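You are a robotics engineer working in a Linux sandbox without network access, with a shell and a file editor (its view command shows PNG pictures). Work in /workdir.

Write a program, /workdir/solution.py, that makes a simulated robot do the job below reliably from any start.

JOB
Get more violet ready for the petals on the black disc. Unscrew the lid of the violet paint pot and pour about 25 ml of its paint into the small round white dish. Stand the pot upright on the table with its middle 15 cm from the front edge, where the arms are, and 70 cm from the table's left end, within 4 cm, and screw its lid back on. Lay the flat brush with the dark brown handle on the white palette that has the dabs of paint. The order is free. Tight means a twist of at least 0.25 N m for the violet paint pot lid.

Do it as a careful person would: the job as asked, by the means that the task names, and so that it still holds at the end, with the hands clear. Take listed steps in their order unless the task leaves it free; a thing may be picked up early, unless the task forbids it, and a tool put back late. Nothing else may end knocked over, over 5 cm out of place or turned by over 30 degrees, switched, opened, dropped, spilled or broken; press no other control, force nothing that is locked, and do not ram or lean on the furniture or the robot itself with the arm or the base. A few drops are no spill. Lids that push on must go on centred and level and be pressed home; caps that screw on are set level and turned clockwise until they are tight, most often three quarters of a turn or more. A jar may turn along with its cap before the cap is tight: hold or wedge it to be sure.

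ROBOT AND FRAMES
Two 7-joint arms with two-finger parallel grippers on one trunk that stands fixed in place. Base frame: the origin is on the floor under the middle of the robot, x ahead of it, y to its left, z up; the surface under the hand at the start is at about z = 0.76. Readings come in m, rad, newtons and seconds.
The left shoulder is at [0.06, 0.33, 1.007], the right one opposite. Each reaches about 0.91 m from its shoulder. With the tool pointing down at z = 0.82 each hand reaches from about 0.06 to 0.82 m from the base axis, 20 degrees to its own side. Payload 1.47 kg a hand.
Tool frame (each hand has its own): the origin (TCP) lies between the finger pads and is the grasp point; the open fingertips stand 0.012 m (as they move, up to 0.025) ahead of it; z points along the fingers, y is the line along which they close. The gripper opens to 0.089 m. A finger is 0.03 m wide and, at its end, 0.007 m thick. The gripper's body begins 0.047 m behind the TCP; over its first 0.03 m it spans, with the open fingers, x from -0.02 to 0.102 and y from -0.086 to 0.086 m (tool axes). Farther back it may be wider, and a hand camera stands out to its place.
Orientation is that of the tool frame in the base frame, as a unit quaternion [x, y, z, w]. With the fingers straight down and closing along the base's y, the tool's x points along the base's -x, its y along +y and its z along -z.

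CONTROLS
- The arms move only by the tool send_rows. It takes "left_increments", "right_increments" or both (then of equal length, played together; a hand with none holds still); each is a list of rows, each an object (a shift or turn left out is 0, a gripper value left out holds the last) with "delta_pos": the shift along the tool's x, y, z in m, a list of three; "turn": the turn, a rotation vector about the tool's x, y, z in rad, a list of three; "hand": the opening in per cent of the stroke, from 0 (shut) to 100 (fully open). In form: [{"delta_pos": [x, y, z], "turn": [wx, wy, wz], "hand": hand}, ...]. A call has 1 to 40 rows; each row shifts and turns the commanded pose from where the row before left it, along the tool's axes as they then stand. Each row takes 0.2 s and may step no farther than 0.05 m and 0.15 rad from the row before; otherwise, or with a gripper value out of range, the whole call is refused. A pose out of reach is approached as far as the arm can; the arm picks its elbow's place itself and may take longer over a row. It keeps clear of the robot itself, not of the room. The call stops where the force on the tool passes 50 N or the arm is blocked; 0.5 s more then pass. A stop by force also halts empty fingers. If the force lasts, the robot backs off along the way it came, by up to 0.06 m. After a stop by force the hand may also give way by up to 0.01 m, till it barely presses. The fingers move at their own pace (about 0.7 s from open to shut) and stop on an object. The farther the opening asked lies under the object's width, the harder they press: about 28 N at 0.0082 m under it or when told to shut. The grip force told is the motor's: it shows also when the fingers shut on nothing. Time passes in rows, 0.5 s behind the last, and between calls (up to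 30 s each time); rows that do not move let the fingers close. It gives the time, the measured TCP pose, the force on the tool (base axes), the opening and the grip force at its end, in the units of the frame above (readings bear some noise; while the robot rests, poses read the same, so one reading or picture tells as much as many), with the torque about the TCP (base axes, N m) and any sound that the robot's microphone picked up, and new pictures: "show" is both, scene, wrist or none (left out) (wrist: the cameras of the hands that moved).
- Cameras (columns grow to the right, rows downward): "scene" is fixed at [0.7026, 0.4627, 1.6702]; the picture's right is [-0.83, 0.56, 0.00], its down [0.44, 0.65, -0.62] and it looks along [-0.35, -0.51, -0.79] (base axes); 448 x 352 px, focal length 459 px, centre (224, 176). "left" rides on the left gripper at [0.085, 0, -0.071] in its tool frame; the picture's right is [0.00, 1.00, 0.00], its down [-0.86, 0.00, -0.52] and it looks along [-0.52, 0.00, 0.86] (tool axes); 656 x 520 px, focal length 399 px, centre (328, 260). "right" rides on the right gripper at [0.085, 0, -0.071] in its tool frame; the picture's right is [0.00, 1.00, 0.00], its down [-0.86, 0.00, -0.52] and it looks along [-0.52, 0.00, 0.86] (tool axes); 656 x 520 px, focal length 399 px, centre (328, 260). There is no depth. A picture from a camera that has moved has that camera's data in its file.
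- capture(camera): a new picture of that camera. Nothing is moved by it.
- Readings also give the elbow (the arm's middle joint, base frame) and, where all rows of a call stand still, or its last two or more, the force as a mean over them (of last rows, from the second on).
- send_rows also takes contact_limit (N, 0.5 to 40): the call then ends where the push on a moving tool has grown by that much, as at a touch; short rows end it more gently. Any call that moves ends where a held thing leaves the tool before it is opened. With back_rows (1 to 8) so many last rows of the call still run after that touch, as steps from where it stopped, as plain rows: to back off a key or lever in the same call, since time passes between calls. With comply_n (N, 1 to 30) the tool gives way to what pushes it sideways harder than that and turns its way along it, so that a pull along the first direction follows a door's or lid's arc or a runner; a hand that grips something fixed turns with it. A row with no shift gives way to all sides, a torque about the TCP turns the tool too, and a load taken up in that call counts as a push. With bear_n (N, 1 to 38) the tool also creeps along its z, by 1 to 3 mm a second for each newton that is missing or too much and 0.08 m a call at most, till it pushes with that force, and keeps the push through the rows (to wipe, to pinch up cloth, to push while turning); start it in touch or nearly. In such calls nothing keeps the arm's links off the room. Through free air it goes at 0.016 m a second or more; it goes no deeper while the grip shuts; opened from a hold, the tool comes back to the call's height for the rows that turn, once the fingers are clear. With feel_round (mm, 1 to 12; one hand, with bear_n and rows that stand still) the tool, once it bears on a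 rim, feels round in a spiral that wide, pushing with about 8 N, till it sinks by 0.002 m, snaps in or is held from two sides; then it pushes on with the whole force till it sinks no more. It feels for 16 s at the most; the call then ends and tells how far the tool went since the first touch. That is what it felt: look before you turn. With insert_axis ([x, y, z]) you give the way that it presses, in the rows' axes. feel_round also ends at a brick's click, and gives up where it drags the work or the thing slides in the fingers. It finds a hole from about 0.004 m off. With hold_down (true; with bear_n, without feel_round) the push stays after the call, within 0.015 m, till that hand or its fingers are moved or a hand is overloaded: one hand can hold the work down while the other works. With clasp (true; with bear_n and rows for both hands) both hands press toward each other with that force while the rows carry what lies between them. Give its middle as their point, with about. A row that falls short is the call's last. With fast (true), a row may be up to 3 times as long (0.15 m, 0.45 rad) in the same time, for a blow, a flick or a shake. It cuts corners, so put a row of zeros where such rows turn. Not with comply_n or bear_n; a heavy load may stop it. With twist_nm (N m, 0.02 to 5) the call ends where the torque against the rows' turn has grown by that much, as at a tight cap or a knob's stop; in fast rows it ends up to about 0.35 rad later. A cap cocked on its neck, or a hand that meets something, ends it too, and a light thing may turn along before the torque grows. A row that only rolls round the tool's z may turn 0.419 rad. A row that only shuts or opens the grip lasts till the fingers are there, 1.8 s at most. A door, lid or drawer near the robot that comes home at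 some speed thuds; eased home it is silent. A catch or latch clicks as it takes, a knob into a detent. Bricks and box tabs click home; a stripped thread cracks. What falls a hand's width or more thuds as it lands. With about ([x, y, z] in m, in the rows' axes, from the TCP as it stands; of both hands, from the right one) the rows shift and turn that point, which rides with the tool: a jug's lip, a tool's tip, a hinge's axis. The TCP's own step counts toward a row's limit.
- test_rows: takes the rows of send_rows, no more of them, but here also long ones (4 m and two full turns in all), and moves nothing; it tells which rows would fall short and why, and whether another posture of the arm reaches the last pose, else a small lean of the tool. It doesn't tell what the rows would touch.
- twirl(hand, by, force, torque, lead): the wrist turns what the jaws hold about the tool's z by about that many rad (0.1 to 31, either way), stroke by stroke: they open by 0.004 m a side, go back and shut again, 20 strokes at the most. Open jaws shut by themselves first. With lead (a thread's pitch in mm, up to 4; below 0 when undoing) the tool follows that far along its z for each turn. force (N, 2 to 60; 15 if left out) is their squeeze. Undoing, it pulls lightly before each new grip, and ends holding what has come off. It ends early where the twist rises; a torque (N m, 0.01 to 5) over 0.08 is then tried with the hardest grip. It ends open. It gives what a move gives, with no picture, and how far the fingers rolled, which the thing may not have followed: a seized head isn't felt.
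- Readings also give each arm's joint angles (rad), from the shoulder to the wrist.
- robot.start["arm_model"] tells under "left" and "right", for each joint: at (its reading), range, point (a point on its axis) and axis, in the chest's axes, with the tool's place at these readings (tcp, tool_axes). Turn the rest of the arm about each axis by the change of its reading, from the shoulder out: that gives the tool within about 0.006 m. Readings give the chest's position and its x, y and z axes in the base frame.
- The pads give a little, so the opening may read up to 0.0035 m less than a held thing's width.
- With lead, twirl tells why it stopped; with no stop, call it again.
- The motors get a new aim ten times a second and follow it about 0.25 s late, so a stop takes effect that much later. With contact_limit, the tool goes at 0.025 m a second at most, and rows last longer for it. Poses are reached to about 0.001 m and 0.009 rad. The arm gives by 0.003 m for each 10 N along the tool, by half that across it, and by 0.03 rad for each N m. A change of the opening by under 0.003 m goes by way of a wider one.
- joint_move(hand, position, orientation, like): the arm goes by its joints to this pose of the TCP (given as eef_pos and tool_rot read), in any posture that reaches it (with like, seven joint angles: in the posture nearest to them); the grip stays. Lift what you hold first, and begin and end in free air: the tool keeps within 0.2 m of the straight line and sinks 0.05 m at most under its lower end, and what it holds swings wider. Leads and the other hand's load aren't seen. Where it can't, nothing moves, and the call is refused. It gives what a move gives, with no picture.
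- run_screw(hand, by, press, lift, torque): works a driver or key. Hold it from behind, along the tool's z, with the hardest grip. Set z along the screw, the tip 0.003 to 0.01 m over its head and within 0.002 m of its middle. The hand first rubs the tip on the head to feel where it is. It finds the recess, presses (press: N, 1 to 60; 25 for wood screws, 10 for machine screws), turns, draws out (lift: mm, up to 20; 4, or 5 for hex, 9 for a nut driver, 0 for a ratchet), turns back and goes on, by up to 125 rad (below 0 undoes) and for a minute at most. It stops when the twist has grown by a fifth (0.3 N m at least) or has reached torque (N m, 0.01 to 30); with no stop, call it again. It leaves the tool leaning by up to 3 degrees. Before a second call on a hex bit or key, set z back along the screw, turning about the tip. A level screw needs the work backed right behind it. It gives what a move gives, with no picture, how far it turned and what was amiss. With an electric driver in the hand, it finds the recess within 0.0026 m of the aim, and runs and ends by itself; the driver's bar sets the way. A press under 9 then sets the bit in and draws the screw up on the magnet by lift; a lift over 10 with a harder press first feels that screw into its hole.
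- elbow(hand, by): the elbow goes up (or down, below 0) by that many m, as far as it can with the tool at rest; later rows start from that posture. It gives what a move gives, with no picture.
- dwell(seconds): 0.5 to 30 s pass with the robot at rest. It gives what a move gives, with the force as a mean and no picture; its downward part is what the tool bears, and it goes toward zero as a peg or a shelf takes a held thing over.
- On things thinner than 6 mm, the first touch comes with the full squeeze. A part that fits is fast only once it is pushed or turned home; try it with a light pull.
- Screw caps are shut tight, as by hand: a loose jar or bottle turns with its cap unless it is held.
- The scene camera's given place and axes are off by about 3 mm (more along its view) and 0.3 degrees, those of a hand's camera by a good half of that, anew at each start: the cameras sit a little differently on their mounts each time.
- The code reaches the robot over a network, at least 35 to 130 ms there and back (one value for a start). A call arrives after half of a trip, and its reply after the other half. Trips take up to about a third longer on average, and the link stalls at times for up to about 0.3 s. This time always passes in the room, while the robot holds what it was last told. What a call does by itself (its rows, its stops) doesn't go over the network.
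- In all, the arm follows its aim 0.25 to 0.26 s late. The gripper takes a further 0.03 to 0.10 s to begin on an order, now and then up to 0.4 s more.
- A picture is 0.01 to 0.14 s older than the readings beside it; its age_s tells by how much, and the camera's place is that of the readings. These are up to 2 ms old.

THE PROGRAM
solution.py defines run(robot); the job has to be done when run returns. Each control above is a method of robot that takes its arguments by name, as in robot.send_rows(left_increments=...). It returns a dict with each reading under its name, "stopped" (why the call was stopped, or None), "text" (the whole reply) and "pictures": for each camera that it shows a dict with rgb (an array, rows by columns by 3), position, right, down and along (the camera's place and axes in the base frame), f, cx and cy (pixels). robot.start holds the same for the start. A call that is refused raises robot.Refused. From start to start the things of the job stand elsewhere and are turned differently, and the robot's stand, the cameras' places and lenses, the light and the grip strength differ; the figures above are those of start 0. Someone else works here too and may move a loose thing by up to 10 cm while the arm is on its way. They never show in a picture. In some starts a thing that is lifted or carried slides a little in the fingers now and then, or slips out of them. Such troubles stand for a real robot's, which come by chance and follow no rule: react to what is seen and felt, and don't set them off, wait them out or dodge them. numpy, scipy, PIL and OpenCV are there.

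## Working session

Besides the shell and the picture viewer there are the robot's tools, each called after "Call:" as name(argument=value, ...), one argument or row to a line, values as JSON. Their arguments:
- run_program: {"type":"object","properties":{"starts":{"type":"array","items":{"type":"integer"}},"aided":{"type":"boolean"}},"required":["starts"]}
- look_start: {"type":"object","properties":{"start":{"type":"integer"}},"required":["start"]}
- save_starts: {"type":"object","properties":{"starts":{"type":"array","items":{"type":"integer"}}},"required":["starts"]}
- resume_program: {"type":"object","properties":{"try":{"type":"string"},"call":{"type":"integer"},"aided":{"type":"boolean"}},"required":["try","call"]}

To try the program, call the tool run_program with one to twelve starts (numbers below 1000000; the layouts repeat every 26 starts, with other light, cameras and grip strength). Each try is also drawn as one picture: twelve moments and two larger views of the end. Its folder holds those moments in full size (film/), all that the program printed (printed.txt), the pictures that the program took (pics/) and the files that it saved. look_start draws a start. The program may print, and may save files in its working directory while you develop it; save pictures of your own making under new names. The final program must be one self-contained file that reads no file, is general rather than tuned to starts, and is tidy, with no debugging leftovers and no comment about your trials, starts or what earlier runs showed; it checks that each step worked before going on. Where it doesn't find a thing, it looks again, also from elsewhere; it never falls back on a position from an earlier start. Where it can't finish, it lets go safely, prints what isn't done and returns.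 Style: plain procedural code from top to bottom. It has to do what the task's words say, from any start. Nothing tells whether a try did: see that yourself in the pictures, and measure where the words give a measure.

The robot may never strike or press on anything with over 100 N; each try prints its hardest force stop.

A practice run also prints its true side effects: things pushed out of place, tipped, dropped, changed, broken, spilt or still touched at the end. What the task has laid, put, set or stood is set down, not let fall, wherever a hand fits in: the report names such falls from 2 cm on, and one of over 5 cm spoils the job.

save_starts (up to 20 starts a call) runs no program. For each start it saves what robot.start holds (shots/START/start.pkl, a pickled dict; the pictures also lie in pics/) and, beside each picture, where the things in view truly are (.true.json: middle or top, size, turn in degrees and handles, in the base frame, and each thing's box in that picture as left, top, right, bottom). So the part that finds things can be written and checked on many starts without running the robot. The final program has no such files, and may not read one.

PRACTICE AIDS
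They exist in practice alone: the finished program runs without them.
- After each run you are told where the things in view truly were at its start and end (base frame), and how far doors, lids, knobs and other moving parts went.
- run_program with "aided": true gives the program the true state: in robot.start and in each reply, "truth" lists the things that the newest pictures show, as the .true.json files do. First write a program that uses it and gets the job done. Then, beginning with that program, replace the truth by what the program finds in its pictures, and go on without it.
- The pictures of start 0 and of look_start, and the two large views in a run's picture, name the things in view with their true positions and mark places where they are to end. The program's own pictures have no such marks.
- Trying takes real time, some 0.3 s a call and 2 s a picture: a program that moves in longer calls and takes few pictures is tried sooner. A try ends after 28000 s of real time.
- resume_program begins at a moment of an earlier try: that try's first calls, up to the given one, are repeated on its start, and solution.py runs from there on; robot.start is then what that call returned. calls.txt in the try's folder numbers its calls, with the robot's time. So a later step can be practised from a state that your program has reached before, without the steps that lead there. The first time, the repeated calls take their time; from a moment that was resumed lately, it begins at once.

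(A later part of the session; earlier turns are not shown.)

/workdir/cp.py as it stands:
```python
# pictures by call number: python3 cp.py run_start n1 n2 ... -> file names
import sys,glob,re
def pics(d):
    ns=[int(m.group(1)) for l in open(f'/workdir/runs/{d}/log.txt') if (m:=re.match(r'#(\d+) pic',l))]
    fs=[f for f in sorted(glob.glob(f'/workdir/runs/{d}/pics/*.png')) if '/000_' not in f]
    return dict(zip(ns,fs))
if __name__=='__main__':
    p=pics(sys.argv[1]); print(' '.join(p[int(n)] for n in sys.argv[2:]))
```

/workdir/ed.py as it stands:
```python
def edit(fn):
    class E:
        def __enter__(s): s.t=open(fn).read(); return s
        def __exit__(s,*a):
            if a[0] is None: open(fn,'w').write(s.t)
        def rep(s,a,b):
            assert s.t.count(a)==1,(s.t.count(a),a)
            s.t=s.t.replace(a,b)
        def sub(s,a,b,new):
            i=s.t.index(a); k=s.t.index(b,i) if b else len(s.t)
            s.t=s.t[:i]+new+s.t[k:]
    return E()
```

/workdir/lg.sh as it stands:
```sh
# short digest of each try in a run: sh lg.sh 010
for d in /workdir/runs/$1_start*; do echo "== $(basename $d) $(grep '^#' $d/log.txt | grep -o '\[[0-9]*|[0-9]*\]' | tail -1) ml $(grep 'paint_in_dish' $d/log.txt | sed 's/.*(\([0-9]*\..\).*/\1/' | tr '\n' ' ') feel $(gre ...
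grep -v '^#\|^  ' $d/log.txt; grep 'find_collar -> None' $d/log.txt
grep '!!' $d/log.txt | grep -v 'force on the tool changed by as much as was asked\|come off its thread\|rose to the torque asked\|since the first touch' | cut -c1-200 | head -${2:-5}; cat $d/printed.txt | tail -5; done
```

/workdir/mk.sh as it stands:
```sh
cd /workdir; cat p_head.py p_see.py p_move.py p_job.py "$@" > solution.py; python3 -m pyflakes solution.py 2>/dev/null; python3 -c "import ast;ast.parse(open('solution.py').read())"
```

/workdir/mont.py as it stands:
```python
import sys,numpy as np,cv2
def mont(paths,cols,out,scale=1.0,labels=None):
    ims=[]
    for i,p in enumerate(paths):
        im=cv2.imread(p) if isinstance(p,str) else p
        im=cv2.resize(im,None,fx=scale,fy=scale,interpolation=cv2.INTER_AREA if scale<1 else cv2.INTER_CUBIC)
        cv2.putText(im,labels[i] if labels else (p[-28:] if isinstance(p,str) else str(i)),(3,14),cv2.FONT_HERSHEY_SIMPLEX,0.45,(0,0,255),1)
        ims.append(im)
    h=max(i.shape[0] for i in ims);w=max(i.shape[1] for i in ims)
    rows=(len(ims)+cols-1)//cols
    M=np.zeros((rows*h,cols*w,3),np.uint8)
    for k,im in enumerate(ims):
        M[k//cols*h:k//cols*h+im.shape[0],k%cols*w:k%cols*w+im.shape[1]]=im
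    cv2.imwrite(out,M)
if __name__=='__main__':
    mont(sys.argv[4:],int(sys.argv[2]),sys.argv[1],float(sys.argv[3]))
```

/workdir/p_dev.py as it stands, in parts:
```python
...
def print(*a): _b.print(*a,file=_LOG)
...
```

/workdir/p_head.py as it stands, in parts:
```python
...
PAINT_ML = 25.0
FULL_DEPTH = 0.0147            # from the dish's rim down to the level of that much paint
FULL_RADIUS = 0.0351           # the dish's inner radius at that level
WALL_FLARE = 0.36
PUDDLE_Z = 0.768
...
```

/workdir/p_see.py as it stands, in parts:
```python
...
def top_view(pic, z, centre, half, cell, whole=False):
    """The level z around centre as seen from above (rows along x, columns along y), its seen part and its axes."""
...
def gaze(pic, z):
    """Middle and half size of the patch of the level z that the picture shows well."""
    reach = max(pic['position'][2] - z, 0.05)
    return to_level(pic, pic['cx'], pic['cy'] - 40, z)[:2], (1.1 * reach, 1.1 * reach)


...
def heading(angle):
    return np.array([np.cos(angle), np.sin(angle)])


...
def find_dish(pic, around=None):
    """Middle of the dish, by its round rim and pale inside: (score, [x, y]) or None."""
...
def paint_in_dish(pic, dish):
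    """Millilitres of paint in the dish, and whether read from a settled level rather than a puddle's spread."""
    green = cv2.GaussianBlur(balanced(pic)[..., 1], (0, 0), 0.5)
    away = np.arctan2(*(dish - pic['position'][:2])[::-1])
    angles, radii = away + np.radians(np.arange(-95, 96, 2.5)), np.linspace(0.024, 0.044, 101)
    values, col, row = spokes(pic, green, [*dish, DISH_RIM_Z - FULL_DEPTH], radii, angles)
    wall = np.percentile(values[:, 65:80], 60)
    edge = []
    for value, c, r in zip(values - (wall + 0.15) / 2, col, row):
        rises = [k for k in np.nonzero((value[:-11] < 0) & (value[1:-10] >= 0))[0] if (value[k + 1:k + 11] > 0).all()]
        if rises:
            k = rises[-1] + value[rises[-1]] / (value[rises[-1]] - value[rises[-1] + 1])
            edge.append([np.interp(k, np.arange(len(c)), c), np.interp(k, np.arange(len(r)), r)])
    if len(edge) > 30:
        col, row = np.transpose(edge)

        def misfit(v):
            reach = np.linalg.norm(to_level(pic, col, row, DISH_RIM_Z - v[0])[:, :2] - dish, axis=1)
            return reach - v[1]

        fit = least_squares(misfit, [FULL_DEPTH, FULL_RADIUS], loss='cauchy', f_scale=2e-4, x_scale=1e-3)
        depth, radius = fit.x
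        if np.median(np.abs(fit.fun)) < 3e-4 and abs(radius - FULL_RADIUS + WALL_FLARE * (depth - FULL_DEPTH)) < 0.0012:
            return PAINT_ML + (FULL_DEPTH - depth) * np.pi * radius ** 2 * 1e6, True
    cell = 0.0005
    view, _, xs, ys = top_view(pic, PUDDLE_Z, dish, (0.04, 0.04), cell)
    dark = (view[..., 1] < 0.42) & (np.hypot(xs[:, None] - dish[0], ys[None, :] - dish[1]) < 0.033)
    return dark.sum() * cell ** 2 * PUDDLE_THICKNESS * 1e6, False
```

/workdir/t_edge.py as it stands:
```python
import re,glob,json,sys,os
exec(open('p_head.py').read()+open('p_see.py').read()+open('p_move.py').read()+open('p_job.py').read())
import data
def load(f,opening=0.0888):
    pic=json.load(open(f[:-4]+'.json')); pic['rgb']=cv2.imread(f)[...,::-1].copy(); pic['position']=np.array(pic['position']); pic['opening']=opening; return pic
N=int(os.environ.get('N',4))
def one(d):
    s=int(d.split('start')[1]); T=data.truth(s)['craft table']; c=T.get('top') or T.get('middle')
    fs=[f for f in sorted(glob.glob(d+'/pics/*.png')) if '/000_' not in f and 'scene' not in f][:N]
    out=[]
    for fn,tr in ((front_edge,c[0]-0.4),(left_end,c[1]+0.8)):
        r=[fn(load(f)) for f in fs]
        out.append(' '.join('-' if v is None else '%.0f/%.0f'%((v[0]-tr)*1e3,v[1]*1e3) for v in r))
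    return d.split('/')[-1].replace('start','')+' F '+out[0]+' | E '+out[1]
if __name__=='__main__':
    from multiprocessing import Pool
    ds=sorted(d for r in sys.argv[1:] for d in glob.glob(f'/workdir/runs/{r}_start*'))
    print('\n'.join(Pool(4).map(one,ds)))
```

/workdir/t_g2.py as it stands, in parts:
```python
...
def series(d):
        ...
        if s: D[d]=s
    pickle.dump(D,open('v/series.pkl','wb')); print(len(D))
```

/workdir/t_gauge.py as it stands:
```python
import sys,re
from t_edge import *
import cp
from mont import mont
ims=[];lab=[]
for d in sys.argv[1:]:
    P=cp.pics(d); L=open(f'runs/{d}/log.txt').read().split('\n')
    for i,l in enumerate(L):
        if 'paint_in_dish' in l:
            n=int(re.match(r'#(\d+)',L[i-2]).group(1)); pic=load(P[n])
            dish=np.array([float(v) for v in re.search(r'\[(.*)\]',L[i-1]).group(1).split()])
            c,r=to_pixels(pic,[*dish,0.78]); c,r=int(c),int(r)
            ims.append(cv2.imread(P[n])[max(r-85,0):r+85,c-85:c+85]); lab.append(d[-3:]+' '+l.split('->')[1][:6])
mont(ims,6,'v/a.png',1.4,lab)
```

Call:
resume_program(
  try="018_start79",
  call=54,
)

```text
start 79: the program ran to its end; ended at 210 s after 20 calls; force stops 0; side effects: spilled 28 ml or g; violet pot is still touched; something was spilt; picture: runs/027_start79/film.png
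truly, at the start (base frame, m): violet paint pot middle [0.42, 0.2, 0.795], turned -90.0 degrees; mixing dish middle [0.366, -0.1, 0.774], turned -100.0 degrees; craft table top [0.588, 0.0, 0.76], turned -90.0 degrees; brown flat brush middle [0.69, -0.042, 0.765], turned 121.0 degrees; paint palette middle [0.594, -0.197, 0.765], turned -89.0 degrees; violet paint pot lid middle [0.42, 0.2, 0.827], turned -90.0 degrees; turntable plate middle [0.6, 0.33, 0.801], turned to -0.0 degrees (shut 0.0, open 360.0); rinse jar middle [0.67, -0.365, 0.805], turned -90.0 degrees; paint rag middle [0.537, -0.416, 0.761], its own corners [[0.456, -0.349, 0.761], [0.475, -0.496, 0.763], [0.617, -0.482, 0.767], [0.604, -0.336, 0.762]], 100% lying open; painting turntable middle [0.6, 0.33, 0.776], turned -90.0 degrees; half-painted disc middle [0.646, -0.019, 0.761], turned 12.0 degrees; brown flat brush bristles middle [0.645, 0.032, 0.766], turned to 0.2 degrees (shut 0.0, open 65.0); yellow wide brush middle [0.56, 0.459, 0.765], turned 3.0 degrees; bouquet disc middle [0.69, 0.135, 0.761], turned -90.0 degrees
truly, at the end (base frame, m): violet paint pot middle [0.42, 0.006, 0.936], turned -90.0 degrees; mixing dish middle [0.366, -0.1, 0.774], turned -100.0 degrees; craft table top [0.588, 0.0, 0.76], turned -90.0 degrees; brown flat brush middle [0.59, -0.21, 0.766], turned 0.0 degrees; paint palette middle [0.594, -0.197, 0.765], turned -89.0 degrees; violet paint pot lid middle [0.419, 0.201, 0.766], turned -120.0 degrees; half-painted disc middle [0.648, -0.018, 0.761], turned 12.0 degrees; bouquet disc middle [0.69, 0.135, 0.761], turned -90.0 degrees; brown flat brush bristles middle [0.676, -0.209, 0.767], turned to 0.2 degrees (shut 0.0, open 65.0); turntable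 plate middle [0.6, 0.33, 0.801], turned to -0.0 degrees (shut 0.0, open 360.0); yellow wide brush middle [0.56, 0.459, 0.765], turned 3.0 degrees; painting turntable middle [0.6, 0.33, 0.776], turned -90.0 degrees; red liner brush middle [0.8, 0.068, 0.763], turned 86.0 degrees; old silver disc middle [0.54, 0.58, 0.761], turned -78.0 degrees; blue round brush middle [0.805, -0.119, 0.764], turned -87.0 degrees
truly, parts that move: turntable plate turns from 0 (shut) to 360 (open) degrees: -0 at the start, -0 to -0 on the way, -0 at the end; brown flat brush bristles turns from 0 (shut) to 65 (open) degrees: 0.2 at the start, 0.2 to 0.2 on the way, 0.2 at the end; yellow wide brush bristles turns from 0 (shut) to 65 (open) degrees: 0.3 at the start, 0.3 to 0.3 on the way, 0.3 at the end
```

```bash
cd /workdir; head -qn1 runs/02[567]_start*/log.txt; grep -H '^\[' runs/02[567]_start*/log.txt
```

```text
#1 [156|206]  R[0.4198, -0.0182, 0.8581] az90 q4 2.44 q7 0.73 w0.0496 F1
#1 [165|193]  R[0.4202, -0.0183, 0.8567] az90 q4 2.46 q7 0.79 w0.0493 F2
#1 [162|221]  R[0.4206, -0.0189, 0.8565] az90 q4 2.58 q7 1.91 w0.0494 F1
runs/025_start82/log.txt:[60.0, 66.5, 71.06]
runs/026_start72/log.txt:[60.0, 66.31, 69.95]
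runs/027_start79/log.txt:[60.0, 66.2, 70.73]
```

```bash
cd /workdir; python3 - <<'E'
import pickle,numpy as np
R=pickle.load(open('v/g3.pkl','rb'))
P=np.array([r[0][1] for d,r in R]); S2=np.array([r[1] for d,r in R]); S3=np.array([r[2] for d,r in R])
print('slope A,B',[np.polyfit(S3[:,0]-S2[:,0],S3[:,k]-S2[:,k],1) for k in (1,2)])
for w in (0,.2,.3,.4,.5,.7,1):
    a=w*S2[:,1]+(1-w)*S2[:,2]-1.7*(S2[:,0]-66); b=w*S3[:,1]+(1-w)*S3[:,2]-1.7*(S3[:,0]-68.5)
    print(w,'%.2f %.2f  corrP %.2f | %.2f %.2f corrP %.2f'%(a.mean(),a.std(),np.corrcoef(a,P)[0,1],b.mean(),b.std(),np.corrcoef(b,P)[0,1]))
print(P.std())
E
```

```text
slope A,B [array([ 2.27940362, -0.71492785]), array([1.46187481, 1.22200225])]
0 18.95 1.22  corrP 0.75 | 23.78 1.32 corrP 0.76
0.2 19.01 1.21  corrP 0.76 | 23.89 1.29 corrP 0.74
0.3 19.04 1.24  corrP 0.74 | 23.95 1.30 corrP 0.72
0.4 19.07 1.29  corrP 0.72 | 24.00 1.32 corrP 0.70
0.5 19.10 1.36  corrP 0.68 | 24.06 1.35 corrP 0.66
0.7 19.16 1.53  corrP 0.61 | 24.17 1.44 corrP 0.59
1 19.24 1.87  corrP 0.50 | 24.33 1.66 corrP 0.48
0.6905534448331572
```

```bash
cd /workdir && python3 - <<'E'
from ed import edit
with edit('p_head.py') as e:
    e.rep("FULL_DEPTH = 0.0147  ", "FULL_DEPTH = 0.01495 ")
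    e.rep("FULL_RADIUS = 0.0351 ", "FULL_RADIUS = 0.035  ")
with edit('p_see.py') as e:
    e.sub("        if np.median(np.abs(fit.fun)) < 3e-4", "    cell = 0.0005\n    view, _, xs, ys = top_view(pic, PUDDLE_Z", '''        too_wide = radius - FULL_RADIUS + WALL_FLARE * (depth - FULL_DEPTH)
        if np.median(np.abs(fit.fun)) < 3e-4 and abs(too_wide) < 0.0015:
            # The wall flares, so the pool's width tells its level too.
            return PAINT_ML + (FULL_DEPTH - depth + 0.65 * too_wide) * np.pi * radius ** 2 * 1e6, True
''')
E
cat > t_g4.py <<'E'
import pickle
from t_edge import *
D=pickle.load(open('v/series.pkl','rb'))
def one(item):
    d,s=item; rows=[]
    for tilt,r,ok,f in s:
        pic=load(f); dish=find_dish(pic,gaze(pic,0.788)[0])[1]
        rows.append((tilt,*paint_in_dish(pic,dish)))
    return d,rows
if __name__=='__main__':
    from multiprocessing import Pool
    R=Pool(4).map(one,list(D.items()))
    for d,rows in R: print(d[4:].replace('start','').rjust(3),' | '.join('%.1f %.1f%s'%(r[0],r[1],'' if r[2] else 'p') for r in rows),end='    ' if R.index((d,rows))%2==0 else '\n')
E
python3 t_g4.py
```

```text
 60 60.0 13.4p | 65.8 20.1 | 68.4 24.5     61 60.0 12.8p | 66.2 20.7 | 68.4 25.0
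 62 60.0 13.1p | 66.0 20.8 | 68.1 25.4     63 60.0 12.9p | 66.1 20.7 | 68.2 24.8
 64 60.0 12.7p | 66.2 20.5 | 68.1 23.7     65 60.0 14.0p | 65.5 20.9 | 68.2 26.2
 66 60.0 14.7p | 65.2 20.9 | 67.5 24.7     67 60.0 12.8p | 66.2 20.0 | 68.5 23.7
 46 60.0 11.8p | 66.5 19.0 | 70.7 27.1     50 60.0 13.1p | 66.0 19.9 | 69.0 24.9
 68 60.0 12.6p | 66.3 19.8 | 69.1 24.7     69 60.0 12.8p | 66.1 20.9 | 68.2 25.3
 70 60.0 12.7p | 66.2 20.4 | 67.8 23.3     71 60.0 12.4p | 66.3 20.5 | 69.2 25.2
 72 60.0 12.5p | 66.3 20.4 | 70.0 26.8     73 60.0 13.3p | 65.9 20.2 | 69.3 26.4
 74 60.0 14.0p | 65.5 19.9 | 68.7 26.8     75 60.0 13.6p | 65.7 18.8 | 69.5 26.4
 76 60.0 12.7p | 66.2 21.0 | 68.3 24.6     77 60.0 13.1p | 66.0 20.1 | 68.8 25.2
 78 60.0 13.2p | 65.9 19.9 | 68.9 25.5     79 60.0 12.7p | 66.2 18.8 | 70.7 26.8
 81 60.0 11.9p | 66.5 18.8 | 69.2 24.1     82 60.0 11.9p | 66.5 17.4 | 71.1 25.6
 83 60.0 13.2p | 65.9 20.3 | 68.7 25.1     84 60.0 13.2p | 66.0 19.0 | 69.8 26.3
 96 60.0 14.0p | 65.5 21.7 | 66.8 23.7    101 60.0 13.5p | 65.8 18.4 | 69.8 27.8
103 60.0 12.3p | 66.4 20.9 | 67.6 23.8    104 60.0 14.8p | 65.1 20.5 | 67.3 25.0
106 60.0 12.9p | 66.1 19.7 | 69.8 25.6    109 60.0 13.8p | 65.6 20.0 | 68.9 26.0
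122 60.0 13.1p | 66.0 21.2 | 67.5 24.2     85 60.0 12.6p | 66.3 18.7 | 69.5 25.6
 86 60.0 13.7p | 65.7 20.9 | 67.8 24.1     87 60.0 12.6p | 66.2 21.7 | 67.6 26.0
 88 60.0 13.3p | 65.9 21.0 | 67.4 23.9     89 60.0 13.6p | 65.7 20.8 | 67.7 24.9
 92 60.0 14.0p | 65.5 21.2 | 67.7 25.8    
```

```bash
cd /workdir; cat > p_exp.py <<'E'


_survey, _aside = survey, lay_lid_aside
_rng = None
def _off(known, name):
    if known.get(name):
        for _ in range(50):
            d = 0.095 * heading(_rng.uniform(0, 2 * np.pi)); p = known[name][1] + d
            if name != 'dish' or (0.24 < p[0] < 0.56): break
        known[name] = (known[name][0], p, *known[name][2:]); print('OFFSET', name, d)
def survey(robot):
    global _rng
    _rng = np.random.default_rng(int(robot.start['pictures']['scene']['rgb'].sum()))
    known = _survey(robot)
    for name in ('brush', 'palette', 'pot', 'dish'): _off(known, name)
    return known
def lay_lid_aside(robot, known):
    _aside(robot, known); _off(known, 'lid')
E
sh mk.sh p_exp.py p_dev.py
```

```text
(no output)
```

Call:
run_program(
  starts=[90,91,93,94,95,97],
)

```text
start 90: the program ran to its end; ended at 360 s after 129 calls; force stops 0; side effects: none; picture: runs/028_start90/film.png
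truly, at the start (base frame, m): violet paint pot middle [0.42, 0.15, 0.795], turned -90.0 degrees; mixing dish middle [0.565, 0.106, 0.774], turned -36.0 degrees; craft table top [0.588, -0.05, 0.76], turned -90.0 degrees; brown flat brush middle [0.69, -0.092, 0.765], turned 121.0 degrees; paint palette middle [0.594, -0.247, 0.765], turned -89.0 degrees; violet paint pot lid middle [0.42, 0.15, 0.827], turned -90.0 degrees; turntable plate middle [0.6, 0.28, 0.801], turned to -0.0 degrees (shut 0.0, open 360.0); painting turntable middle [0.6, 0.28, 0.776], turned -90.0 degrees; yellow wide brush middle [0.56, 0.409, 0.765], turned 3.0 degrees; yellow wide brush bristles middle [0.653, 0.414, 0.766], turned to 0.3 degrees (shut 0.0, open 65.0); half-painted disc middle [0.646, -0.069, 0.761], turned 12.0 degrees; brown flat brush bristles middle [0.645, -0.018, 0.766], turned to 0.2 degrees (shut 0.0, open 65.0); bouquet disc middle [0.69, 0.085, 0.761], turned -90.0 degrees; old silver disc middle [0.54, 0.53, 0.761], turned -78.0 degrees
truly, at the end (base frame, m): violet paint pot middle [0.341, 0.05, 0.795], turned -105.0 degrees; mixing dish middle [0.565, 0.106, 0.774], turned -36.0 degrees; craft table top [0.588, -0.05, 0.76], turned -90.0 degrees; brown flat brush middle [0.589, -0.263, 0.766], turned 2.0 degrees; paint palette middle [0.594, -0.247, 0.765], turned -89.0 degrees; brown flat brush bristles middle [0.675, -0.259, 0.767], turned to 0.2 degrees (shut 0.0, open 65.0); rinse jar middle [0.67, -0.415, 0.805], turned -90.0 degrees; paint rag middle [0.537, -0.466, 0.761], its own corners [[0.456, -0.399, 0.761], [0.475, -0.546, 0.763], [0.617, -0.531, 0.767], [0.604, -0.386, 0.762]], 100% lying open; half-painted disc middle [0.645, -0.07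, 0.761], turned 12.0 degrees; yellow wide brush middle [0.56, 0.409, 0.765], turned 3.0 degrees; old silver disc middle [0.54, 0.53, 0.761], turned -78.0 degrees; turntable plate middle [0.6, 0.28, 0.801], turned to -0.0 degrees (shut 0.0, open 360.0); blue round brush middle [0.805, -0.168, 0.764], turned -87.0 degrees; blue paint pot lid middle [0.891, -0.19, 0.827], turned -100.0 degrees; painting turntable middle [0.6, 0.28, 0.776], turned -90.0 degrees; black paint pot lid middle [0.915, -0.265, 0.827], turned -93.0 degrees
truly, parts that move: turntable plate turns from 0 (shut) to 360 (open) degrees: -0 at the start, -0 to -0 on the way, -0 at the end; yellow wide brush bristles turns from 0 (shut) to 65 (open) degrees: 0.3 at the start, 0.3 to 0.3 on the way, 0.3 at the end; brown flat brush bristles turns from 0 (shut) to 65 (open) degrees: 0.2 at the start, 0.2 to 0.2 on the way, 0.2 at the end; blue round brush bristles turns from 0 (shut) to 65 (open) degrees: 0.3 at the start, 0.3 to 0.3 on the way, 0.3 at the end; red liner brush bristles turns from 0 (shut) to 65 (open) degrees: 0.8 at the start, 0.8 to 0.8 on the way, 0.8 at the end

start 91: the program ran to its end; ended at 354 s after 129 calls; force stops 0; side effects: none; picture: runs/028_start91/film.png
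truly, at the start (base frame, m): violet paint pot middle [0.42, 0.2, 0.795], turned -90.0 degrees; mixing dish middle [0.276, -0.164, 0.774], turned -120.0 degrees; craft table top [0.588, 0.0, 0.76], turned -90.0 degrees; brown flat brush middle [0.69, -0.042, 0.765], turned 121.0 degrees; paint palette middle [0.594, -0.197, 0.765], turned -89.0 degrees; violet paint pot lid middle [0.42, 0.2, 0.827], turned -90.0 degrees; turntable plate middle [0.6, 0.33, 0.801], turned to -0.0 degrees (shut 0.0, open 360.0)
truly, at the end (base frame, m): violet paint pot middle [0.336, 0.095, 0.795], turned -108.0 degrees; mixing dish middle [0.276, -0.164, 0.774], turned -120.0 degrees; craft table top [0.588, 0.0, 0.76], turned -90.0 degrees; brown flat brush middle [0.61, -0.217, 0.766], turned 0.0 degrees; paint palette middle [0.595, -0.197, 0.765], turned -89.0 degrees; rinse jar middle [0.67, -0.365, 0.805], turned -90.0 degrees; brown flat brush bristles middle [0.696, -0.217, 0.767], turned to 0.2 degrees (shut 0.0, open 65.0); paint rag middle [0.537, -0.416, 0.761], its own corners [[0.456, -0.349, 0.761], [0.475, -0.496, 0.763], [0.617, -0.482, 0.767], [0.604, -0.336, 0.762]], 100% lying open; half-painted disc middle [0.648, -0.018, 0.761], turned 12.0 degrees; yellow wide brush middle [0.56, 0.459, 0.765], turned 3.0 degrees; turntable plate middle [0.6, 0.33, 0.801], turned to -0.0 degrees (shut 0.0, open 360.0); violet paint pot lid middle [0.336, 0.095, 0.827], turned -45.0 degrees; old silver disc middle [0.54, 0.58, 0.761], turned -78.0 degrees; blue round brush middle [0.805, -0.119, 0.764], turned -87.0 degrees; painting turntable middle [0.6, 0.33, 0.776], turned -90.0 degrees; blue paint pot lid middle [0.891, -0.14, 0.827], turned -100.0 degrees
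truly, parts that move: turntable plate turns from 0 (shut) to 360 (open) degrees: -0 at the start, -0 to -0 on the way, -0 at the end; brown flat brush bristles turns from 0 (shut) to 65 (open) degrees: 0.2 at the start, 0.2 to 0.2 on the way, 0.2 at the end; blue round brush bristles turns from 0 (shut) to 65 (open) degrees: 0.3 at the start, 0.3 to 0.3 on the way, 0.3 at the end

start 93: the program ran to its end; ended at 385 s after 141 calls; force stops 0; side effects: none; picture: runs/028_start93/film.png
truly, at the start (base frame, m): violet paint pot middle [0.42, 0.15, 0.795], turned -90.0 degrees; mixing dish middle [0.299, -0.076, 0.774], turned 105.0 degrees; craft table top [0.588, -0.05, 0.76], turned -90.0 degrees; brown flat brush middle [0.69, -0.092, 0.765], turned 121.0 degrees; paint palette middle [0.594, -0.247, 0.765], turned -89.0 degrees; violet paint pot lid middle [0.42, 0.15, 0.827], turned -90.0 degrees; turntable plate middle [0.6, 0.28, 0.801], turned to -0.0 degrees (shut 0.0, open 360.0); painting turntable middle [0.6, 0.28, 0.776], turned -90.0 degrees; half-painted disc middle [0.646, -0.069, 0.761], turned 12.0 degrees; brown flat brush bristles middle [0.645, -0.018, 0.766], turned to 0.2 degrees (shut 0.0, open 65.0); yellow wide brush middle [0.56, 0.409, 0.765], turned 3.0 degrees; yellow wide brush bristles middle [0.653, 0.414, 0.766], turned to 0.3 degrees (shut 0.0, open 65.0); bouquet disc middle [0.69, 0.085, 0.761], turned -90.0 degrees; rinse jar middle [0.67, -0.415, 0.805], turned -90.0 degrees; paint rag middle [0.537, -0.466, 0.761], its own corners [[0.456, -0.399, 0.761], [0.475, -0.546, 0.763], [0.617, -0.532, 0.767], [0.604, -0.386, 0.762]], 100% lying open; old silver disc middle [0.54, 0.53, 0.761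], turned -78.0 degrees
truly, at the end (base frame, m): violet paint pot middle [0.339, 0.047, 0.795], turned -89.0 degrees; mixing dish middle [0.299, -0.076, 0.774], turned 105.0 degrees; craft table top [0.588, -0.05, 0.76], turned -90.0 degrees; brown flat brush middle [0.613, -0.269, 0.766], turned 0.0 degrees; paint palette middle [0.594, -0.247, 0.765], turned -89.0 degrees; rinse jar middle [0.67, -0.415, 0.805], turned -90.0 degrees; brown flat brush bristles middle [0.699, -0.27, 0.767], turned to 0.2 degrees (shut 0.0, open 65.0); paint rag middle [0.537, -0.466, 0.761], its own corners [[0.456, -0.399, 0.761], [0.475, -0.546, 0.763], [0.617, -0.532, 0.767], [0.604, -0.386, 0.762]], 100% lying open; half-painted disc middle [0.647, -0.069, 0.761], turned 12.0 degrees; old silver disc middle [0.54, 0.53, 0.761], turned -78.0 degrees; turntable plate middle [0.6, 0.28, 0.801], turned to -0.0 degrees (shut 0.0, open 360.0); blue round brush middle [0.805, -0.169, 0.764], turned -87.0 degrees; blue paint pot lid middle [0.891, -0.19, 0.827], turned -100.0 degrees; brush pot middle [0.83, -0.47, 0.807], turned -90.0 degrees; painting turntable middle [0.6, 0.28, 0.776], turned -90.0 degrees
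truly, parts that move: turntable plate turns from 0 (shut) to 360 (open) degrees: -0 at the start, -0 to -0 on the way, -0 at the end; brown flat brush bristles turns from 0 (shut) to 65 (open) degrees: 0.2 at the start, 0.2 to 0.2 on the way, 0.2 at the end; yellow wide brush bristles turns from 0 (shut) to 65 (open) degrees: 0.3 at the start, 0.3 to 0.3 on the way, 0.3 at the end; blue round brush bristles turns from 0 (shut) to 65 (open) degrees: 0.3 at the start, 0.3 to 0.3 on the way, 0.3 at the end

start 94: the program ran to its end; ended at 353 s after 132 calls; force stops 0; side effects: none; picture: runs/028_start94/film.png
truly, at the start (base frame, m): violet paint pot middle [0.42, 0.15, 0.795], turned -90.0 degrees; mixing dish middle [0.364, -0.279, 0.774], turned -177.0 degrees; craft table top [0.588, -0.05, 0.76], turned -90.0 degrees; brown flat brush middle [0.69, -0.092, 0.765], turned 121.0 degrees; paint palette middle [0.594, -0.247, 0.765], turned -89.0 degrees; violet paint pot lid middle [0.42, 0.15, 0.827], turned -90.0 degrees; half-painted disc middle [0.646, -0.069, 0.761], turned 12.0 degrees; brown flat brush bristles middle [0.645, -0.018, 0.766], turned to 0.2 degrees (shut 0.0, open 65.0); paint rag middle [0.537, -0.466, 0.761], its own corners [[0.456, -0.399, 0.761], [0.475, -0.546, 0.763], [0.617, -0.532, 0.767], [0.604, -0.386, 0.762]], 100% lying open; turntable plate middle [0.6, 0.28, 0.801], turned to -0.0 degrees (shut 0.0, open 360.0); rinse jar middle [0.67, -0.415, 0.805], turned -90.0 degrees; painting turntable middle [0.6, 0.28, 0.776], turned -90.0 degrees
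truly, at the end (base frame, m): violet paint pot middle [0.34, 0.049, 0.795], turned -103.0 degrees; mixing dish middle [0.364, -0.279, 0.774], turned -177.0 degrees; craft table top [0.588, -0.05, 0.76], turned -90.0 degrees; brown flat brush middle [0.608, -0.26, 0.766], turned 0.0 degrees; paint palette middle [0.594, -0.247, 0.765], turned -89.0 degrees; rinse jar middle [0.67, -0.415, 0.805], turned -90.0 degrees; brown flat brush bristles middle [0.694, -0.26, 0.767], turned to 0.2 degrees (shut 0.0, open 65.0); paint rag middle [0.537, -0.466, 0.761], its own corners [[0.456, -0.399, 0.761], [0.475, -0.546, 0.763], [0.617, -0.532, 0.767], [0.604, -0.386, 0.762]], 100% lying open; half-painted disc middle [0.648, -0.068, 0.761], turned 12.0 degrees; turntable plate middle [0.6, 0.28, 0.801], turned to -0.0 degrees (shut 0.0, open 360.0); blue round brush middle [0.805, -0.169, 0.764], turned -87.0 degrees; blue paint pot lid middle [0.891, -0.19, 0.827], turned -100.0 degrees; black paint pot lid middle [0.915, -0.265, 0.827], turned -93.0 degrees; brush pot middle [0.83, -0.47, 0.807], turned -90.0 degrees
truly, parts that move: brown flat brush bristles turns from 0 (shut) to 65 (open) degrees: 0.2 at the start, 0.2 to 0.2 on the way, 0.2 at the end; turntable plate turns from 0 (shut) to 360 (open) degrees: -0 at the start, -0 to -0 on the way, -0 at the end; lamp head turns from -20 (shut) to 50 (open) degrees: 14 at the start, 14 to 14 on the way, 14 at the end; blue round brush bristles turns from 0 (shut) to 65 (open) degrees: 0.3 at the start, 0.3 to 0.3 on the way, 0.3 at the end; yellow wide brush bristles turns from 0 (shut) to 65 (open) degrees: 0.3 at the start, 0.3 to 0.3 on the way, 0.3 at the end

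start 95: the program ran to its end; ended at 346 s after 131 calls; force stops 0; side effects: none; picture: runs/028_start95/film.png
truly, at the start (base frame, m): violet paint pot middle [0.42, 0.2, 0.795], turned -90.0 degrees; mixing dish middle [0.456, 0.025, 0.774], turned 92.0 degrees; craft table top [0.588, 0.0, 0.76], turned -90.0 degrees; brown flat brush middle [0.69, -0.042, 0.765], turned 121.0 degrees; paint palette middle [0.594, -0.197, 0.765], turned -89.0 degrees; violet paint pot lid middle [0.42, 0.2, 0.827], turned -90.0 degrees; half-painted disc middle [0.646, -0.019, 0.761], turned 12.0 degrees; turntable plate middle [0.6, 0.33, 0.801], turned to -0.0 degrees (shut 0.0, open 360.0); brown flat brush bristles middle [0.645, 0.032, 0.766], turned to 0.2 degrees (shut 0.0, open 65.0); painting turntable middle [0.6, 0.33, 0.776], turned -90.0 degrees; bouquet disc middle [0.69, 0.135, 0.761], turned -90.0 degrees; yellow wide brush middle [0.56, 0.459, 0.765], turned 3.0 degrees; rinse jar middle [0.67, -0.365, 0.805], turned -90.0 degrees; blue round brush middle [0.805, -0.118, 0.764], turned -87.0 degrees
truly, at the end (base frame, m): violet paint pot middle [0.341, 0.1, 0.795], turned -103.0 degrees; mixing dish middle [0.456, 0.025, 0.774], turned 92.0 degrees; craft table top [0.588, 0.0, 0.76], turned -90.0 degrees; brown flat brush middle [0.612, -0.213, 0.766], turned 2.0 degrees; paint palette middle [0.594, -0.197, 0.765], turned -89.0 degrees; rinse jar middle [0.67, -0.365, 0.805], turned -90.0 degrees; brown flat brush bristles middle [0.698, -0.21, 0.767], turned to 0.2 degrees (shut 0.0, open 65.0); paint rag middle [0.537, -0.416, 0.761], its own corners [[0.456, -0.349, 0.761], [0.475, -0.496, 0.763], [0.617, -0.481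, 0.767], [0.604, -0.336, 0.762]], 100% lying open; half-painted disc middle [0.647, -0.018, 0.761], turned 12.0 degrees; yellow wide brush middle [0.56, 0.459, 0.765], turned 3.0 degrees; turntable plate middle [0.6, 0.33, 0.801], turned to -0.0 degrees (shut 0.0, open 360.0); violet paint pot lid middle [0.341, 0.1, 0.827], turned 0.0 degrees; old silver disc middle [0.54, 0.58, 0.761], turned -78.0 degrees; blue round brush middle [0.805, -0.118, 0.764], turned -87.0 degrees; painting turntable middle [0.6, 0.33, 0.776], turned -90.0 degrees; blue paint pot lid middle [0.891, -0.14, 0.827], turned -100.0 degrees
truly, parts that move: turntable plate turns from 0 (shut) to 360 (open) degrees: -0 at the start, -0 to -0 on the way, -0 at the end; brown flat brush bristles turns from 0 (shut) to 65 (open) degrees: 0.2 at the start, 0.2 to 0.2 on the way, 0.2 at the end; lamp head turns from -20 (shut) to 50 (open) degrees: 14 at the start, 14 to 14 on the way, 14 at the end; blue round brush bristles turns from 0 (shut) to 65 (open) degrees: 0.3 at the start, 0.3 to 0.3 on the way, 0.3 at the end; dryer switch slides from 0 (shut) to 11 (open) mm: 0 at the start, 0 to 0 on the way, 0 at the end; yellow wide brush bristles turns from 0 (shut) to 65 (open) degrees: 0.3 at the start, 0.3 to 0.3 on the way, 0.3 at the end

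start 97: the program ran to its end; ended at 398 s after 153 calls; force stops 0; side effects: none; picture: runs/028_start97/film.png
truly, at the start (base frame, m): violet paint pot middle [0.42, 0.15, 0.795], turned -90.0 degrees; mixing dish middle [0.334, -0.218, 0.774], turned -169.0 degrees; craft table top [0.588, -0.05, 0.76], turned -90.0 degrees; brown flat brush middle [0.69, -0.092, 0.765], turned 121.0 degrees; paint palette middle [0.594, -0.247, 0.765], turned -89.0 degrees; violet paint pot lid middle [0.42, 0.15, 0.827], turned -90.0 degrees; turntable plate middle [0.6, 0.28, 0.801], turned to -0.0 degrees (shut 0.0, open 360.0); painting turntable middle [0.6, 0.28, 0.776], turned -90.0 degrees; half-painted disc middle [0.646, -0.069, 0.761], turned 12.0 degrees; brown flat brush bristles middle [0.645, -0.018, 0.766], turned to 0.2 degrees (shut 0.0, open 65.0); yellow wide brush middle [0.56, 0.409, 0.765], turned 3.0 degrees; paint rag middle [0.537, -0.466, 0.761], its own corners [[0.456, -0.399, 0.761], [0.475, -0.546, 0.763], [0.617, -0.532, 0.767], [0.604, -0.386, 0.762]], 100% lying open; rinse jar middle [0.67, -0.415, 0.805], turned -90.0 degrees; bouquet disc middle [0.69, 0.085, 0.761], turned -90.0 degrees; yellow wide brush bristles middle [0.653, 0.414, 0.766], turned to 0.3 degrees (shut 0.0, open 65.0)
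truly, at the end (base frame, m): violet paint pot middle [0.338, 0.048, 0.795], turned -105.0 degrees; mixing dish middle [0.334, -0.218, 0.774], turned -169.0 degrees; craft table top [0.588, -0.05, 0.76], turned -90.0 degrees; brown flat brush middle [0.589, -0.262, 0.766], turned 2.0 degrees; paint palette middle [0.595, -0.247, 0.765], turned -89.0 degrees; rinse jar middle [0.67, -0.415, 0.805], turned -90.0 degrees; brown flat brush bristles middle [0.675, -0.258, 0.767], turned to 0.2 degrees (shut 0.0, open 65.0); paint rag middle [0.537, -0.466, 0.761], its own corners [[0.456, -0.399, 0.761], [0.475, -0.546, 0.763], [0.617, -0.532, 0.767], [0.604, -0.386, 0.762]], 100% lying open; yellow wide brush middle [0.56, 0.409, 0.765], turned 3.0 degrees; half-painted disc middle [0.646, -0.069, 0.76], turned 12.0 degrees; old silver disc middle [0.54, 0.53, 0.761], turned -78.0 degrees; turntable plate middle [0.6, 0.28, 0.801], turned to -0.0 degrees (shut 0.0, open 360.0); blue round brush middle [0.805, -0.169, 0.764], turned -87.0 degrees; blue paint pot lid middle [0.891, -0.19, 0.827], turned -100.0 degrees; painting turntable middle [0.6, 0.28, 0.776], turned -90.0 degrees; brush pot middle [0.83, -0.47, 0.807], turned -90.0 degrees
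truly, parts that move: turntable plate turns from 0 (shut) to 360 (open) degrees: -0 at the start, -0 to -0 on the way, -0 at the end; brown flat brush bristles turns from 0 (shut) to 65 (open) degrees: 0.2 at the start, -27.5 to 0.2 on the way, 0.2 at the end; yellow wide brush bristles turns from 0 (shut) to 65 (open) degrees: 0.3 at the start, 0.3 to 0.3 on the way, 0.3 at the end; lamp head turns from -20 (shut) to 50 (open) degrees: 14 at the start, 14 to 14 on the way, 14 at the end; blue round brush bristles turns from 0 (shut) to 65 (open) degrees: 0.3 at the start, 0.3 to 0.3 on the way, 0.3 at the end
```

```bash
cd /workdir; sh lg.sh 028 4
```

```text
== 028_start90 [360|771] ml 12.2 23.6  feel [-0.0046, 0.0017, 0.0007]   (5.4280 off) (4.6950 tight) down 0.7838 0.8393 
OFFSET brush [-0.07006654  0.06415356]
OFFSET palette [-0.00960536 -0.09451316]
OFFSET pot [-0.09417165 -0.012518  ]
OFFSET dish [-0.094974    0.00222266]
OFFSET lid [0.08724526 0.03759342]
== 028_start91 [354|863] ml 12.8 17.1 24.8  feel [-0.0029, 0.0019, -0.0058]   (5.6030 off) (4.6080 tight) down 0.7839 0.8399 
OFFSET brush [ 0.09465697 -0.0080659 ]
OFFSET palette [-0.08752969  0.03692632]
OFFSET pot [0.09006306 0.03022658]
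OFFSET dish [0.09433821 0.01119388]
OFFSET lid [ 0.08691709 -0.03834605]
== 028_start93 [385|957] ml 13.6 19.9 24.3  feel [-0.0024, 0.0022, -0.0059]   (5.4280 off) (4.6950 tight) down 0.784 0.8388 
OFFSET brush [-0.02341203 -0.09206996]
OFFSET palette [-0.06445125 -0.06979281]
OFFSET pot [-0.01439579 -0.09390294]
OFFSET dish [0.03907136 0.08659347]
OFFSET lid [-0.04372777 -0.08433791]
== 028_start94 [352|817] ml 12.9 20.6 24.4  feel [-0.0013, -0.0004, -0.0055]   (5.4280 off) (4.7120 tight) down 0.784 0.8389 
OFFSET brush [ 0.03931699 -0.08648222]
OFFSET palette [-0.09206839 -0.02341818]
OFFSET pot [0.08591441 0.04054274]
OFFSET dish [ 0.09469142 -0.00765081]
OFFSET lid [-0.04375576  0.08432338]
#74 [200|375] travel<poise L[0.3612, -0.1497, 1.0291] az-100 q4 1.65 q7 2.38 w0.0888 F1 !! left hand out of reach, approached as far as the arm can: row 19 (row 19: the arm would meet the other arm; s
== 028_start95 [346|815] ml 13.8 20.5 23.9  feel [-0.0004, 0.0007, -0.0048]   (6.4750 off) (4.5030 tight) down 0.7838 0.8394 
OFFSET brush [ 0.08200549 -0.04795935]
OFFSET palette [ 0.03453129 -0.08850192]
OFFSET pot [-0.06524154  0.06905463]
OFFSET dish [ 0.01067631 -0.09439818]
OFFSET lid [ 0.04517308 -0.08357268]
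== 028_start97 [398|927] ml 12.5 20.7 24.0  feel [-0.0016, 0.0003, 0.0007]   (5.4110 off) (4.5380 tight) down 0.7839 0.8428 
OFFSET brush [-0.00089067 -0.09499582]
OFFSET palette [-0.08646546 -0.03935384]
OFFSET pot [-0.02455031 -0.09177299]
OFFSET dish [-0.01556387 -0.09371641]
OFFSET lid [-0.07659266  0.0562011 ]
#71 [187|334] travel<poise L[0.3185, -0.1522, 1.0309] az-105 q4 1.71 q7 2.41 w0.0888 F1 !! left hand out of reach, approached as far as the arm can: row 18 (row 18: the arm would meet the other arm; s
```

```bash
cd /workdir; python3 t_gauge.py 028_start90 028_start91 021_start103; grep -A45 'poise<pour' runs/028_start90/log.txt | head -36 | cut -c1-150; echo; sed -n '28,95p' runs/028_start97/log.txt | cut -c1-190
```

```text
#73 [192|321] poise<pour R[0.4707, 0.0684, 0.8572] az90 q4 2.14 q7 0.85 w0.0491 F1
#74 [198|341] travel<poise L[0.4704, 0.1905, 0.9733] az-90 q4 2.21 q7 1.75 w0.0892 F1
#75 pic left
  find_dish -> (0.6604 [0.5677 0.1049])
#76 [204|361] travel<park L[0.3393, 0.4172, 1.1002] az150 q4 2.19 q7 -0.39 w0.0892 F0
#77 [208|378] poise<pour R[0.5677, 0.0659, 0.8555] az90 q4 1.81 q7 0.96 w0.0491 F1
#78 [214|400] travel<poise L[0.5691, 0.1846, 0.9763] az-90 q4 1.83 q7 1.66 w0.0892 F1
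#79 pic left
  find_dish -> (0.7107 [0.5678 0.1047])
#80 [216|410] tip<pour R[0.5675, 0.0605, 0.8277] az90 q4 1.74 q7 1.18 w0.0491 F2
#81 [218|423] tip<pour R[0.5682, 0.0591, 0.8243] az90 q4 1.68 q7 1.33 w0.0491 F1
#82 [224|462] dwell<pour 
#83 [226|469] tip<pour R[0.568, 0.0609, 0.8304] az90 q4 1.76 q7 1.12 w0.0491 F0
#84 [228|477] dwell<pour 
#85 [229|483] tip<pour R[0.5674, 0.067, 0.8555] az90 q4 1.80 q7 0.96 w0.0491 F1
#86 pic left
  find_dish -> (0.6964 [0.5678 0.1047])
  paint_in_dish -> (12.2991 True)
#87 [231|493] tip<pour R[0.5678, 0.0583, 0.8241] az90 q4 1.71 q7 1.28 w0.0491 F1
#88 [233|504] tip<pour R[0.5688, 0.0591, 0.8233] az90 q4 1.64 q7 1.44 w0.0491 F0
#89 [239|546] dwell<pour 
#90 [240|556] tip<pour R[0.5676, 0.0603, 0.8248] az90 q4 1.72 q7 1.24 w0.0491 F2
#91 [243|563] dwell<pour 
#92 [244|570] tip<pour R[0.5668, 0.0661, 0.8564] az90 q4 1.81 q7 0.97 w0.0491 F2
#93 pic left
  find_dish -> (0.6986 [0.5678 0.1047])
  paint_in_dish -> (23.6645 True)
#94 [250|591] travel<park L[0.3391, 0.4211, 1.0994] az150 q4 2.19 q7 -0.41 w0.0892 F1
#95 [252|601] tip<pour R[0.5676, 0.0859, 0.929] az90 q4 1.84 q7 0.72 w0.0491 F1
#96 [253|605] travel<park L[0.3402, 0.4205, 1.1006] az150 q4 2.19 q7 -0.41 w0.0892 F1
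#97 [256|611] shut_pot<attempt R[0.4592, -0.1402, 0.9295] az90 q4 2.33 q7 0.45 w0.0491 F1
#98 [260|617] travel<sight L[0.5097, 0.1879, 0.8618] az180 q4 2.19 q7 0.25 w0.0892 F1
#99 pic left
  find_violet -> (0.9775 [0.4272 0.1508])
#100 [261|620] travel<sight L[0.4267, 0.1498, 0.8639] az180 q4 2.42 q7 0.48 w0.0892 F1
#101 pic left

  agreed -> (0.1866 -0.0039)
  agreed -> (0.7468 0.0085)
  agreed -> (0.7468 0.0085)
  agreed -> (0.7468 0.0085)
  agreed -> (0.7468 0.0085)
#9 [27|48] travel<pick_brush R[0.6896, -0.1899, 0.8313] az-59 q4 1.34 q7 -2.27 w0.0252 F1
#10 pic right
  find_brush -> (0.8895 [ 0.7084 -0.1242] [-0.5125  0.8587])
#11 [28|51] rise<travel R[0.6908, -0.1897, 0.8812] az-59 q4 1.29 q7 -2.24 w0.0252 F0
#12 [30|53] travel<pick_brush R[0.7058, -0.1229, 0.83] az-59 q4 1.09 q7 -2.12 w0.0252 F1
#13 pic right
  find_brush -> (0.9997 [ 0.6979 -0.1075] [-0.5183  0.8552])
#14 [32|56] pick_brush<lay_brush R[0.7088, -0.1244, 0.8078] az-59 q4 1.09 q7 -2.12 w0.0252 F1
#15 [34|58] touch<lower R[0.7102, -0.1237, 0.7852] az-59 q4 1.08 q7 -2.13 w0.0252 F1 !! stopped in row 9 (right hand): the force on the tool changed by as much as was asked; the commanded po
#16 [35|59] grip<pick_brush R[0.7102, -0.1238, 0.7853] az-59 q4 1.08 q7 -2.13 w0.0132 F1
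#17 [36|60] touch<lower R[0.7101, -0.1235, 0.7853] az-59 q4 1.08 q7 -2.13 w0.0132 F1 !! stopped in row 2 (right hand): the force on the tool changed by as much as was asked; the commanded po
#18 [37|61] grip<pick_brush R[0.7096, -0.1244, 0.785] az-59 q4 1.09 q7 -2.14 w0.0086 F0
#19 [39|64] shift<pick_brush R[0.7104, -0.1242, 0.8553] az-59 q4 1.03 q7 -2.10 w0.0086 F0
#20 [40|66] rise<travel R[0.6822, -0.1341, 0.9198] az-59 q4 1.16 q7 -2.13 w0.0086 F1
#21 [46|73] travel<overlook R[0.4538, -0.444, 1.0898] az-180 q4 2.14 q7 -0.90 w0.0086 F1
#22 pic right
  find_palette -> None
#23 [50|79] travel<overlook R[0.5662, -0.1894, 1.0912] az-131 q4 1.74 q7 -1.11 w0.0082 F1
#24 pic right
  find_palette -> None
#25 [53|86] travel<overlook R[0.356, -0.1648, 1.0898] az-117 q4 2.26 q7 -1.37 w0.0082 F0
#26 pic right
  find_palette -> (0.6160 [ 0.5861 -0.2432] [1. 0.] [-0. -1.])
#27 [58|94] travel<overlook R[0.5369, -0.4022, 1.0899] az-180 q4 1.95 q7 -0.70 w0.0082 F1
#28 pic right
  find_palette -> (0.8157 [ 0.5951 -0.2462] [1. 0.] [-0. -1.])
#29 [63|101] travel<put_brush R[0.5873, -0.261, 0.819] az180 q4 1.90 q7 -0.50 w0.0082 F1
#30 [66|106] touch<lower R[0.5879, -0.2608, 0.787] az180 q4 1.91 q7 -0.53 w0.0082 F1 !! stopped in row 11 (right hand): the force on the tool changed by as much as was asked; the commanded p
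#31 [66|107] shift<put_brush R[0.5878, -0.2609, 0.7873] az180 q4 1.91 q7 -0.53 w0.0082 F1
#32 [68|108] grip<lay_brush R[0.5877, -0.2611, 0.7873] az180 q4 1.90 q7 -0.52 w0.0244 F1
#33 [69|109] shift<lay_brush R[0.5888, -0.2594, 0.8614] az180 q4 1.87 q7 -0.46 w0.0244 F1
#34 [70|113] grip<lay_brush R[0.5886, -0.2595, 0.8611] az180 q4 1.87 q7 -0.46 w0.0886 F1
#35 [71|114] rise<travel R[0.5882, -0.2603, 0.92] az180 q4 1.80 q7 -0.42 w0.0886 F1
#36 [74|117] travel<overlook R[0.4642, -0.3176, 1.0886] az-145 q4 2.13 q7 -1.18 w0.0886 F1
#37 pic right
  find_palette -> None
  find_brush -> (0.9579 [ 0.6045 -0.2583] [ 1.     -0.0035])
#38 [77|122] travel<overlook R[0.5671, -0.1837, 1.0907] az-132 q4 1.75 q7 -1.01 w0.0886 F1
#39 pic right
  find_palette -> (0.8569 [ 0.595  -0.2331] [1. 0.] [-0. -1.])
#40 [84|131] travel<hand_over R[0.4193, -0.1821, 1.0507] az90 q4 2.03 q7 1.13 w0.0886 F1
#41 [88|136] hand_over<attempt R[0.4596, -0.1392, 0.9292] az90 q4 2.34 q7 0.47 w0.0886 F0
#42 [96|145] travel<sight L[0.3898, 0.0585, 0.9238] az-180 q4 2.27 q7 0.65 w0.0885 F1
#43 pic left
  find_violet -> None
  find_lying_pot -> None
#44 [100|152] travel<overlook L[0.3723, 0.1074, 1.0898] az110 q4 2.23 q7 -0.77 w0.0885 F1
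#45 pic left
  find_violet -> (0.9992 [0.4183 0.1459])
#46 [104|157] travel<sight L[0.4197, 0.1441, 0.9229] az180 q4 2.35 q7 0.43 w0.0885 F1
#47 pic left
  find_violet -> (0.9611 [0.4264 0.1491])
  find_lid_top -> [0.4222 0.1501 0.8335]
#48 [106|161] take<hand_over L[0.4215, 0.1494, 0.8729] az180 q4 2.42 q7 0.44 w0.0885 F1
#49 pic left
  find_lid_top -> [0.4222 0.1502 0.8335]
#50 [108|167] touch<take L[0.4221, 0.1515, 0.8401] az180 q4 2.46 q7 0.45 w0.0885 F1
#51 [110|169] grip<take L[0.4224, 0.1514, 0.8404] az-180 q4 2.46 q7 0.46 w0.0434 F3
#52 pic left
  find_lid_top -> [0.4202 0.1516 0.8317]
  held_lid -> [-0.0022 -0.0002  0.0087]
#53 [114|177] hand_over<attempt L[0.4218, 0.1502, 0.9624] az180 q4 2.28 q7 0.39 w0.0434 F2
#54 pic left
```

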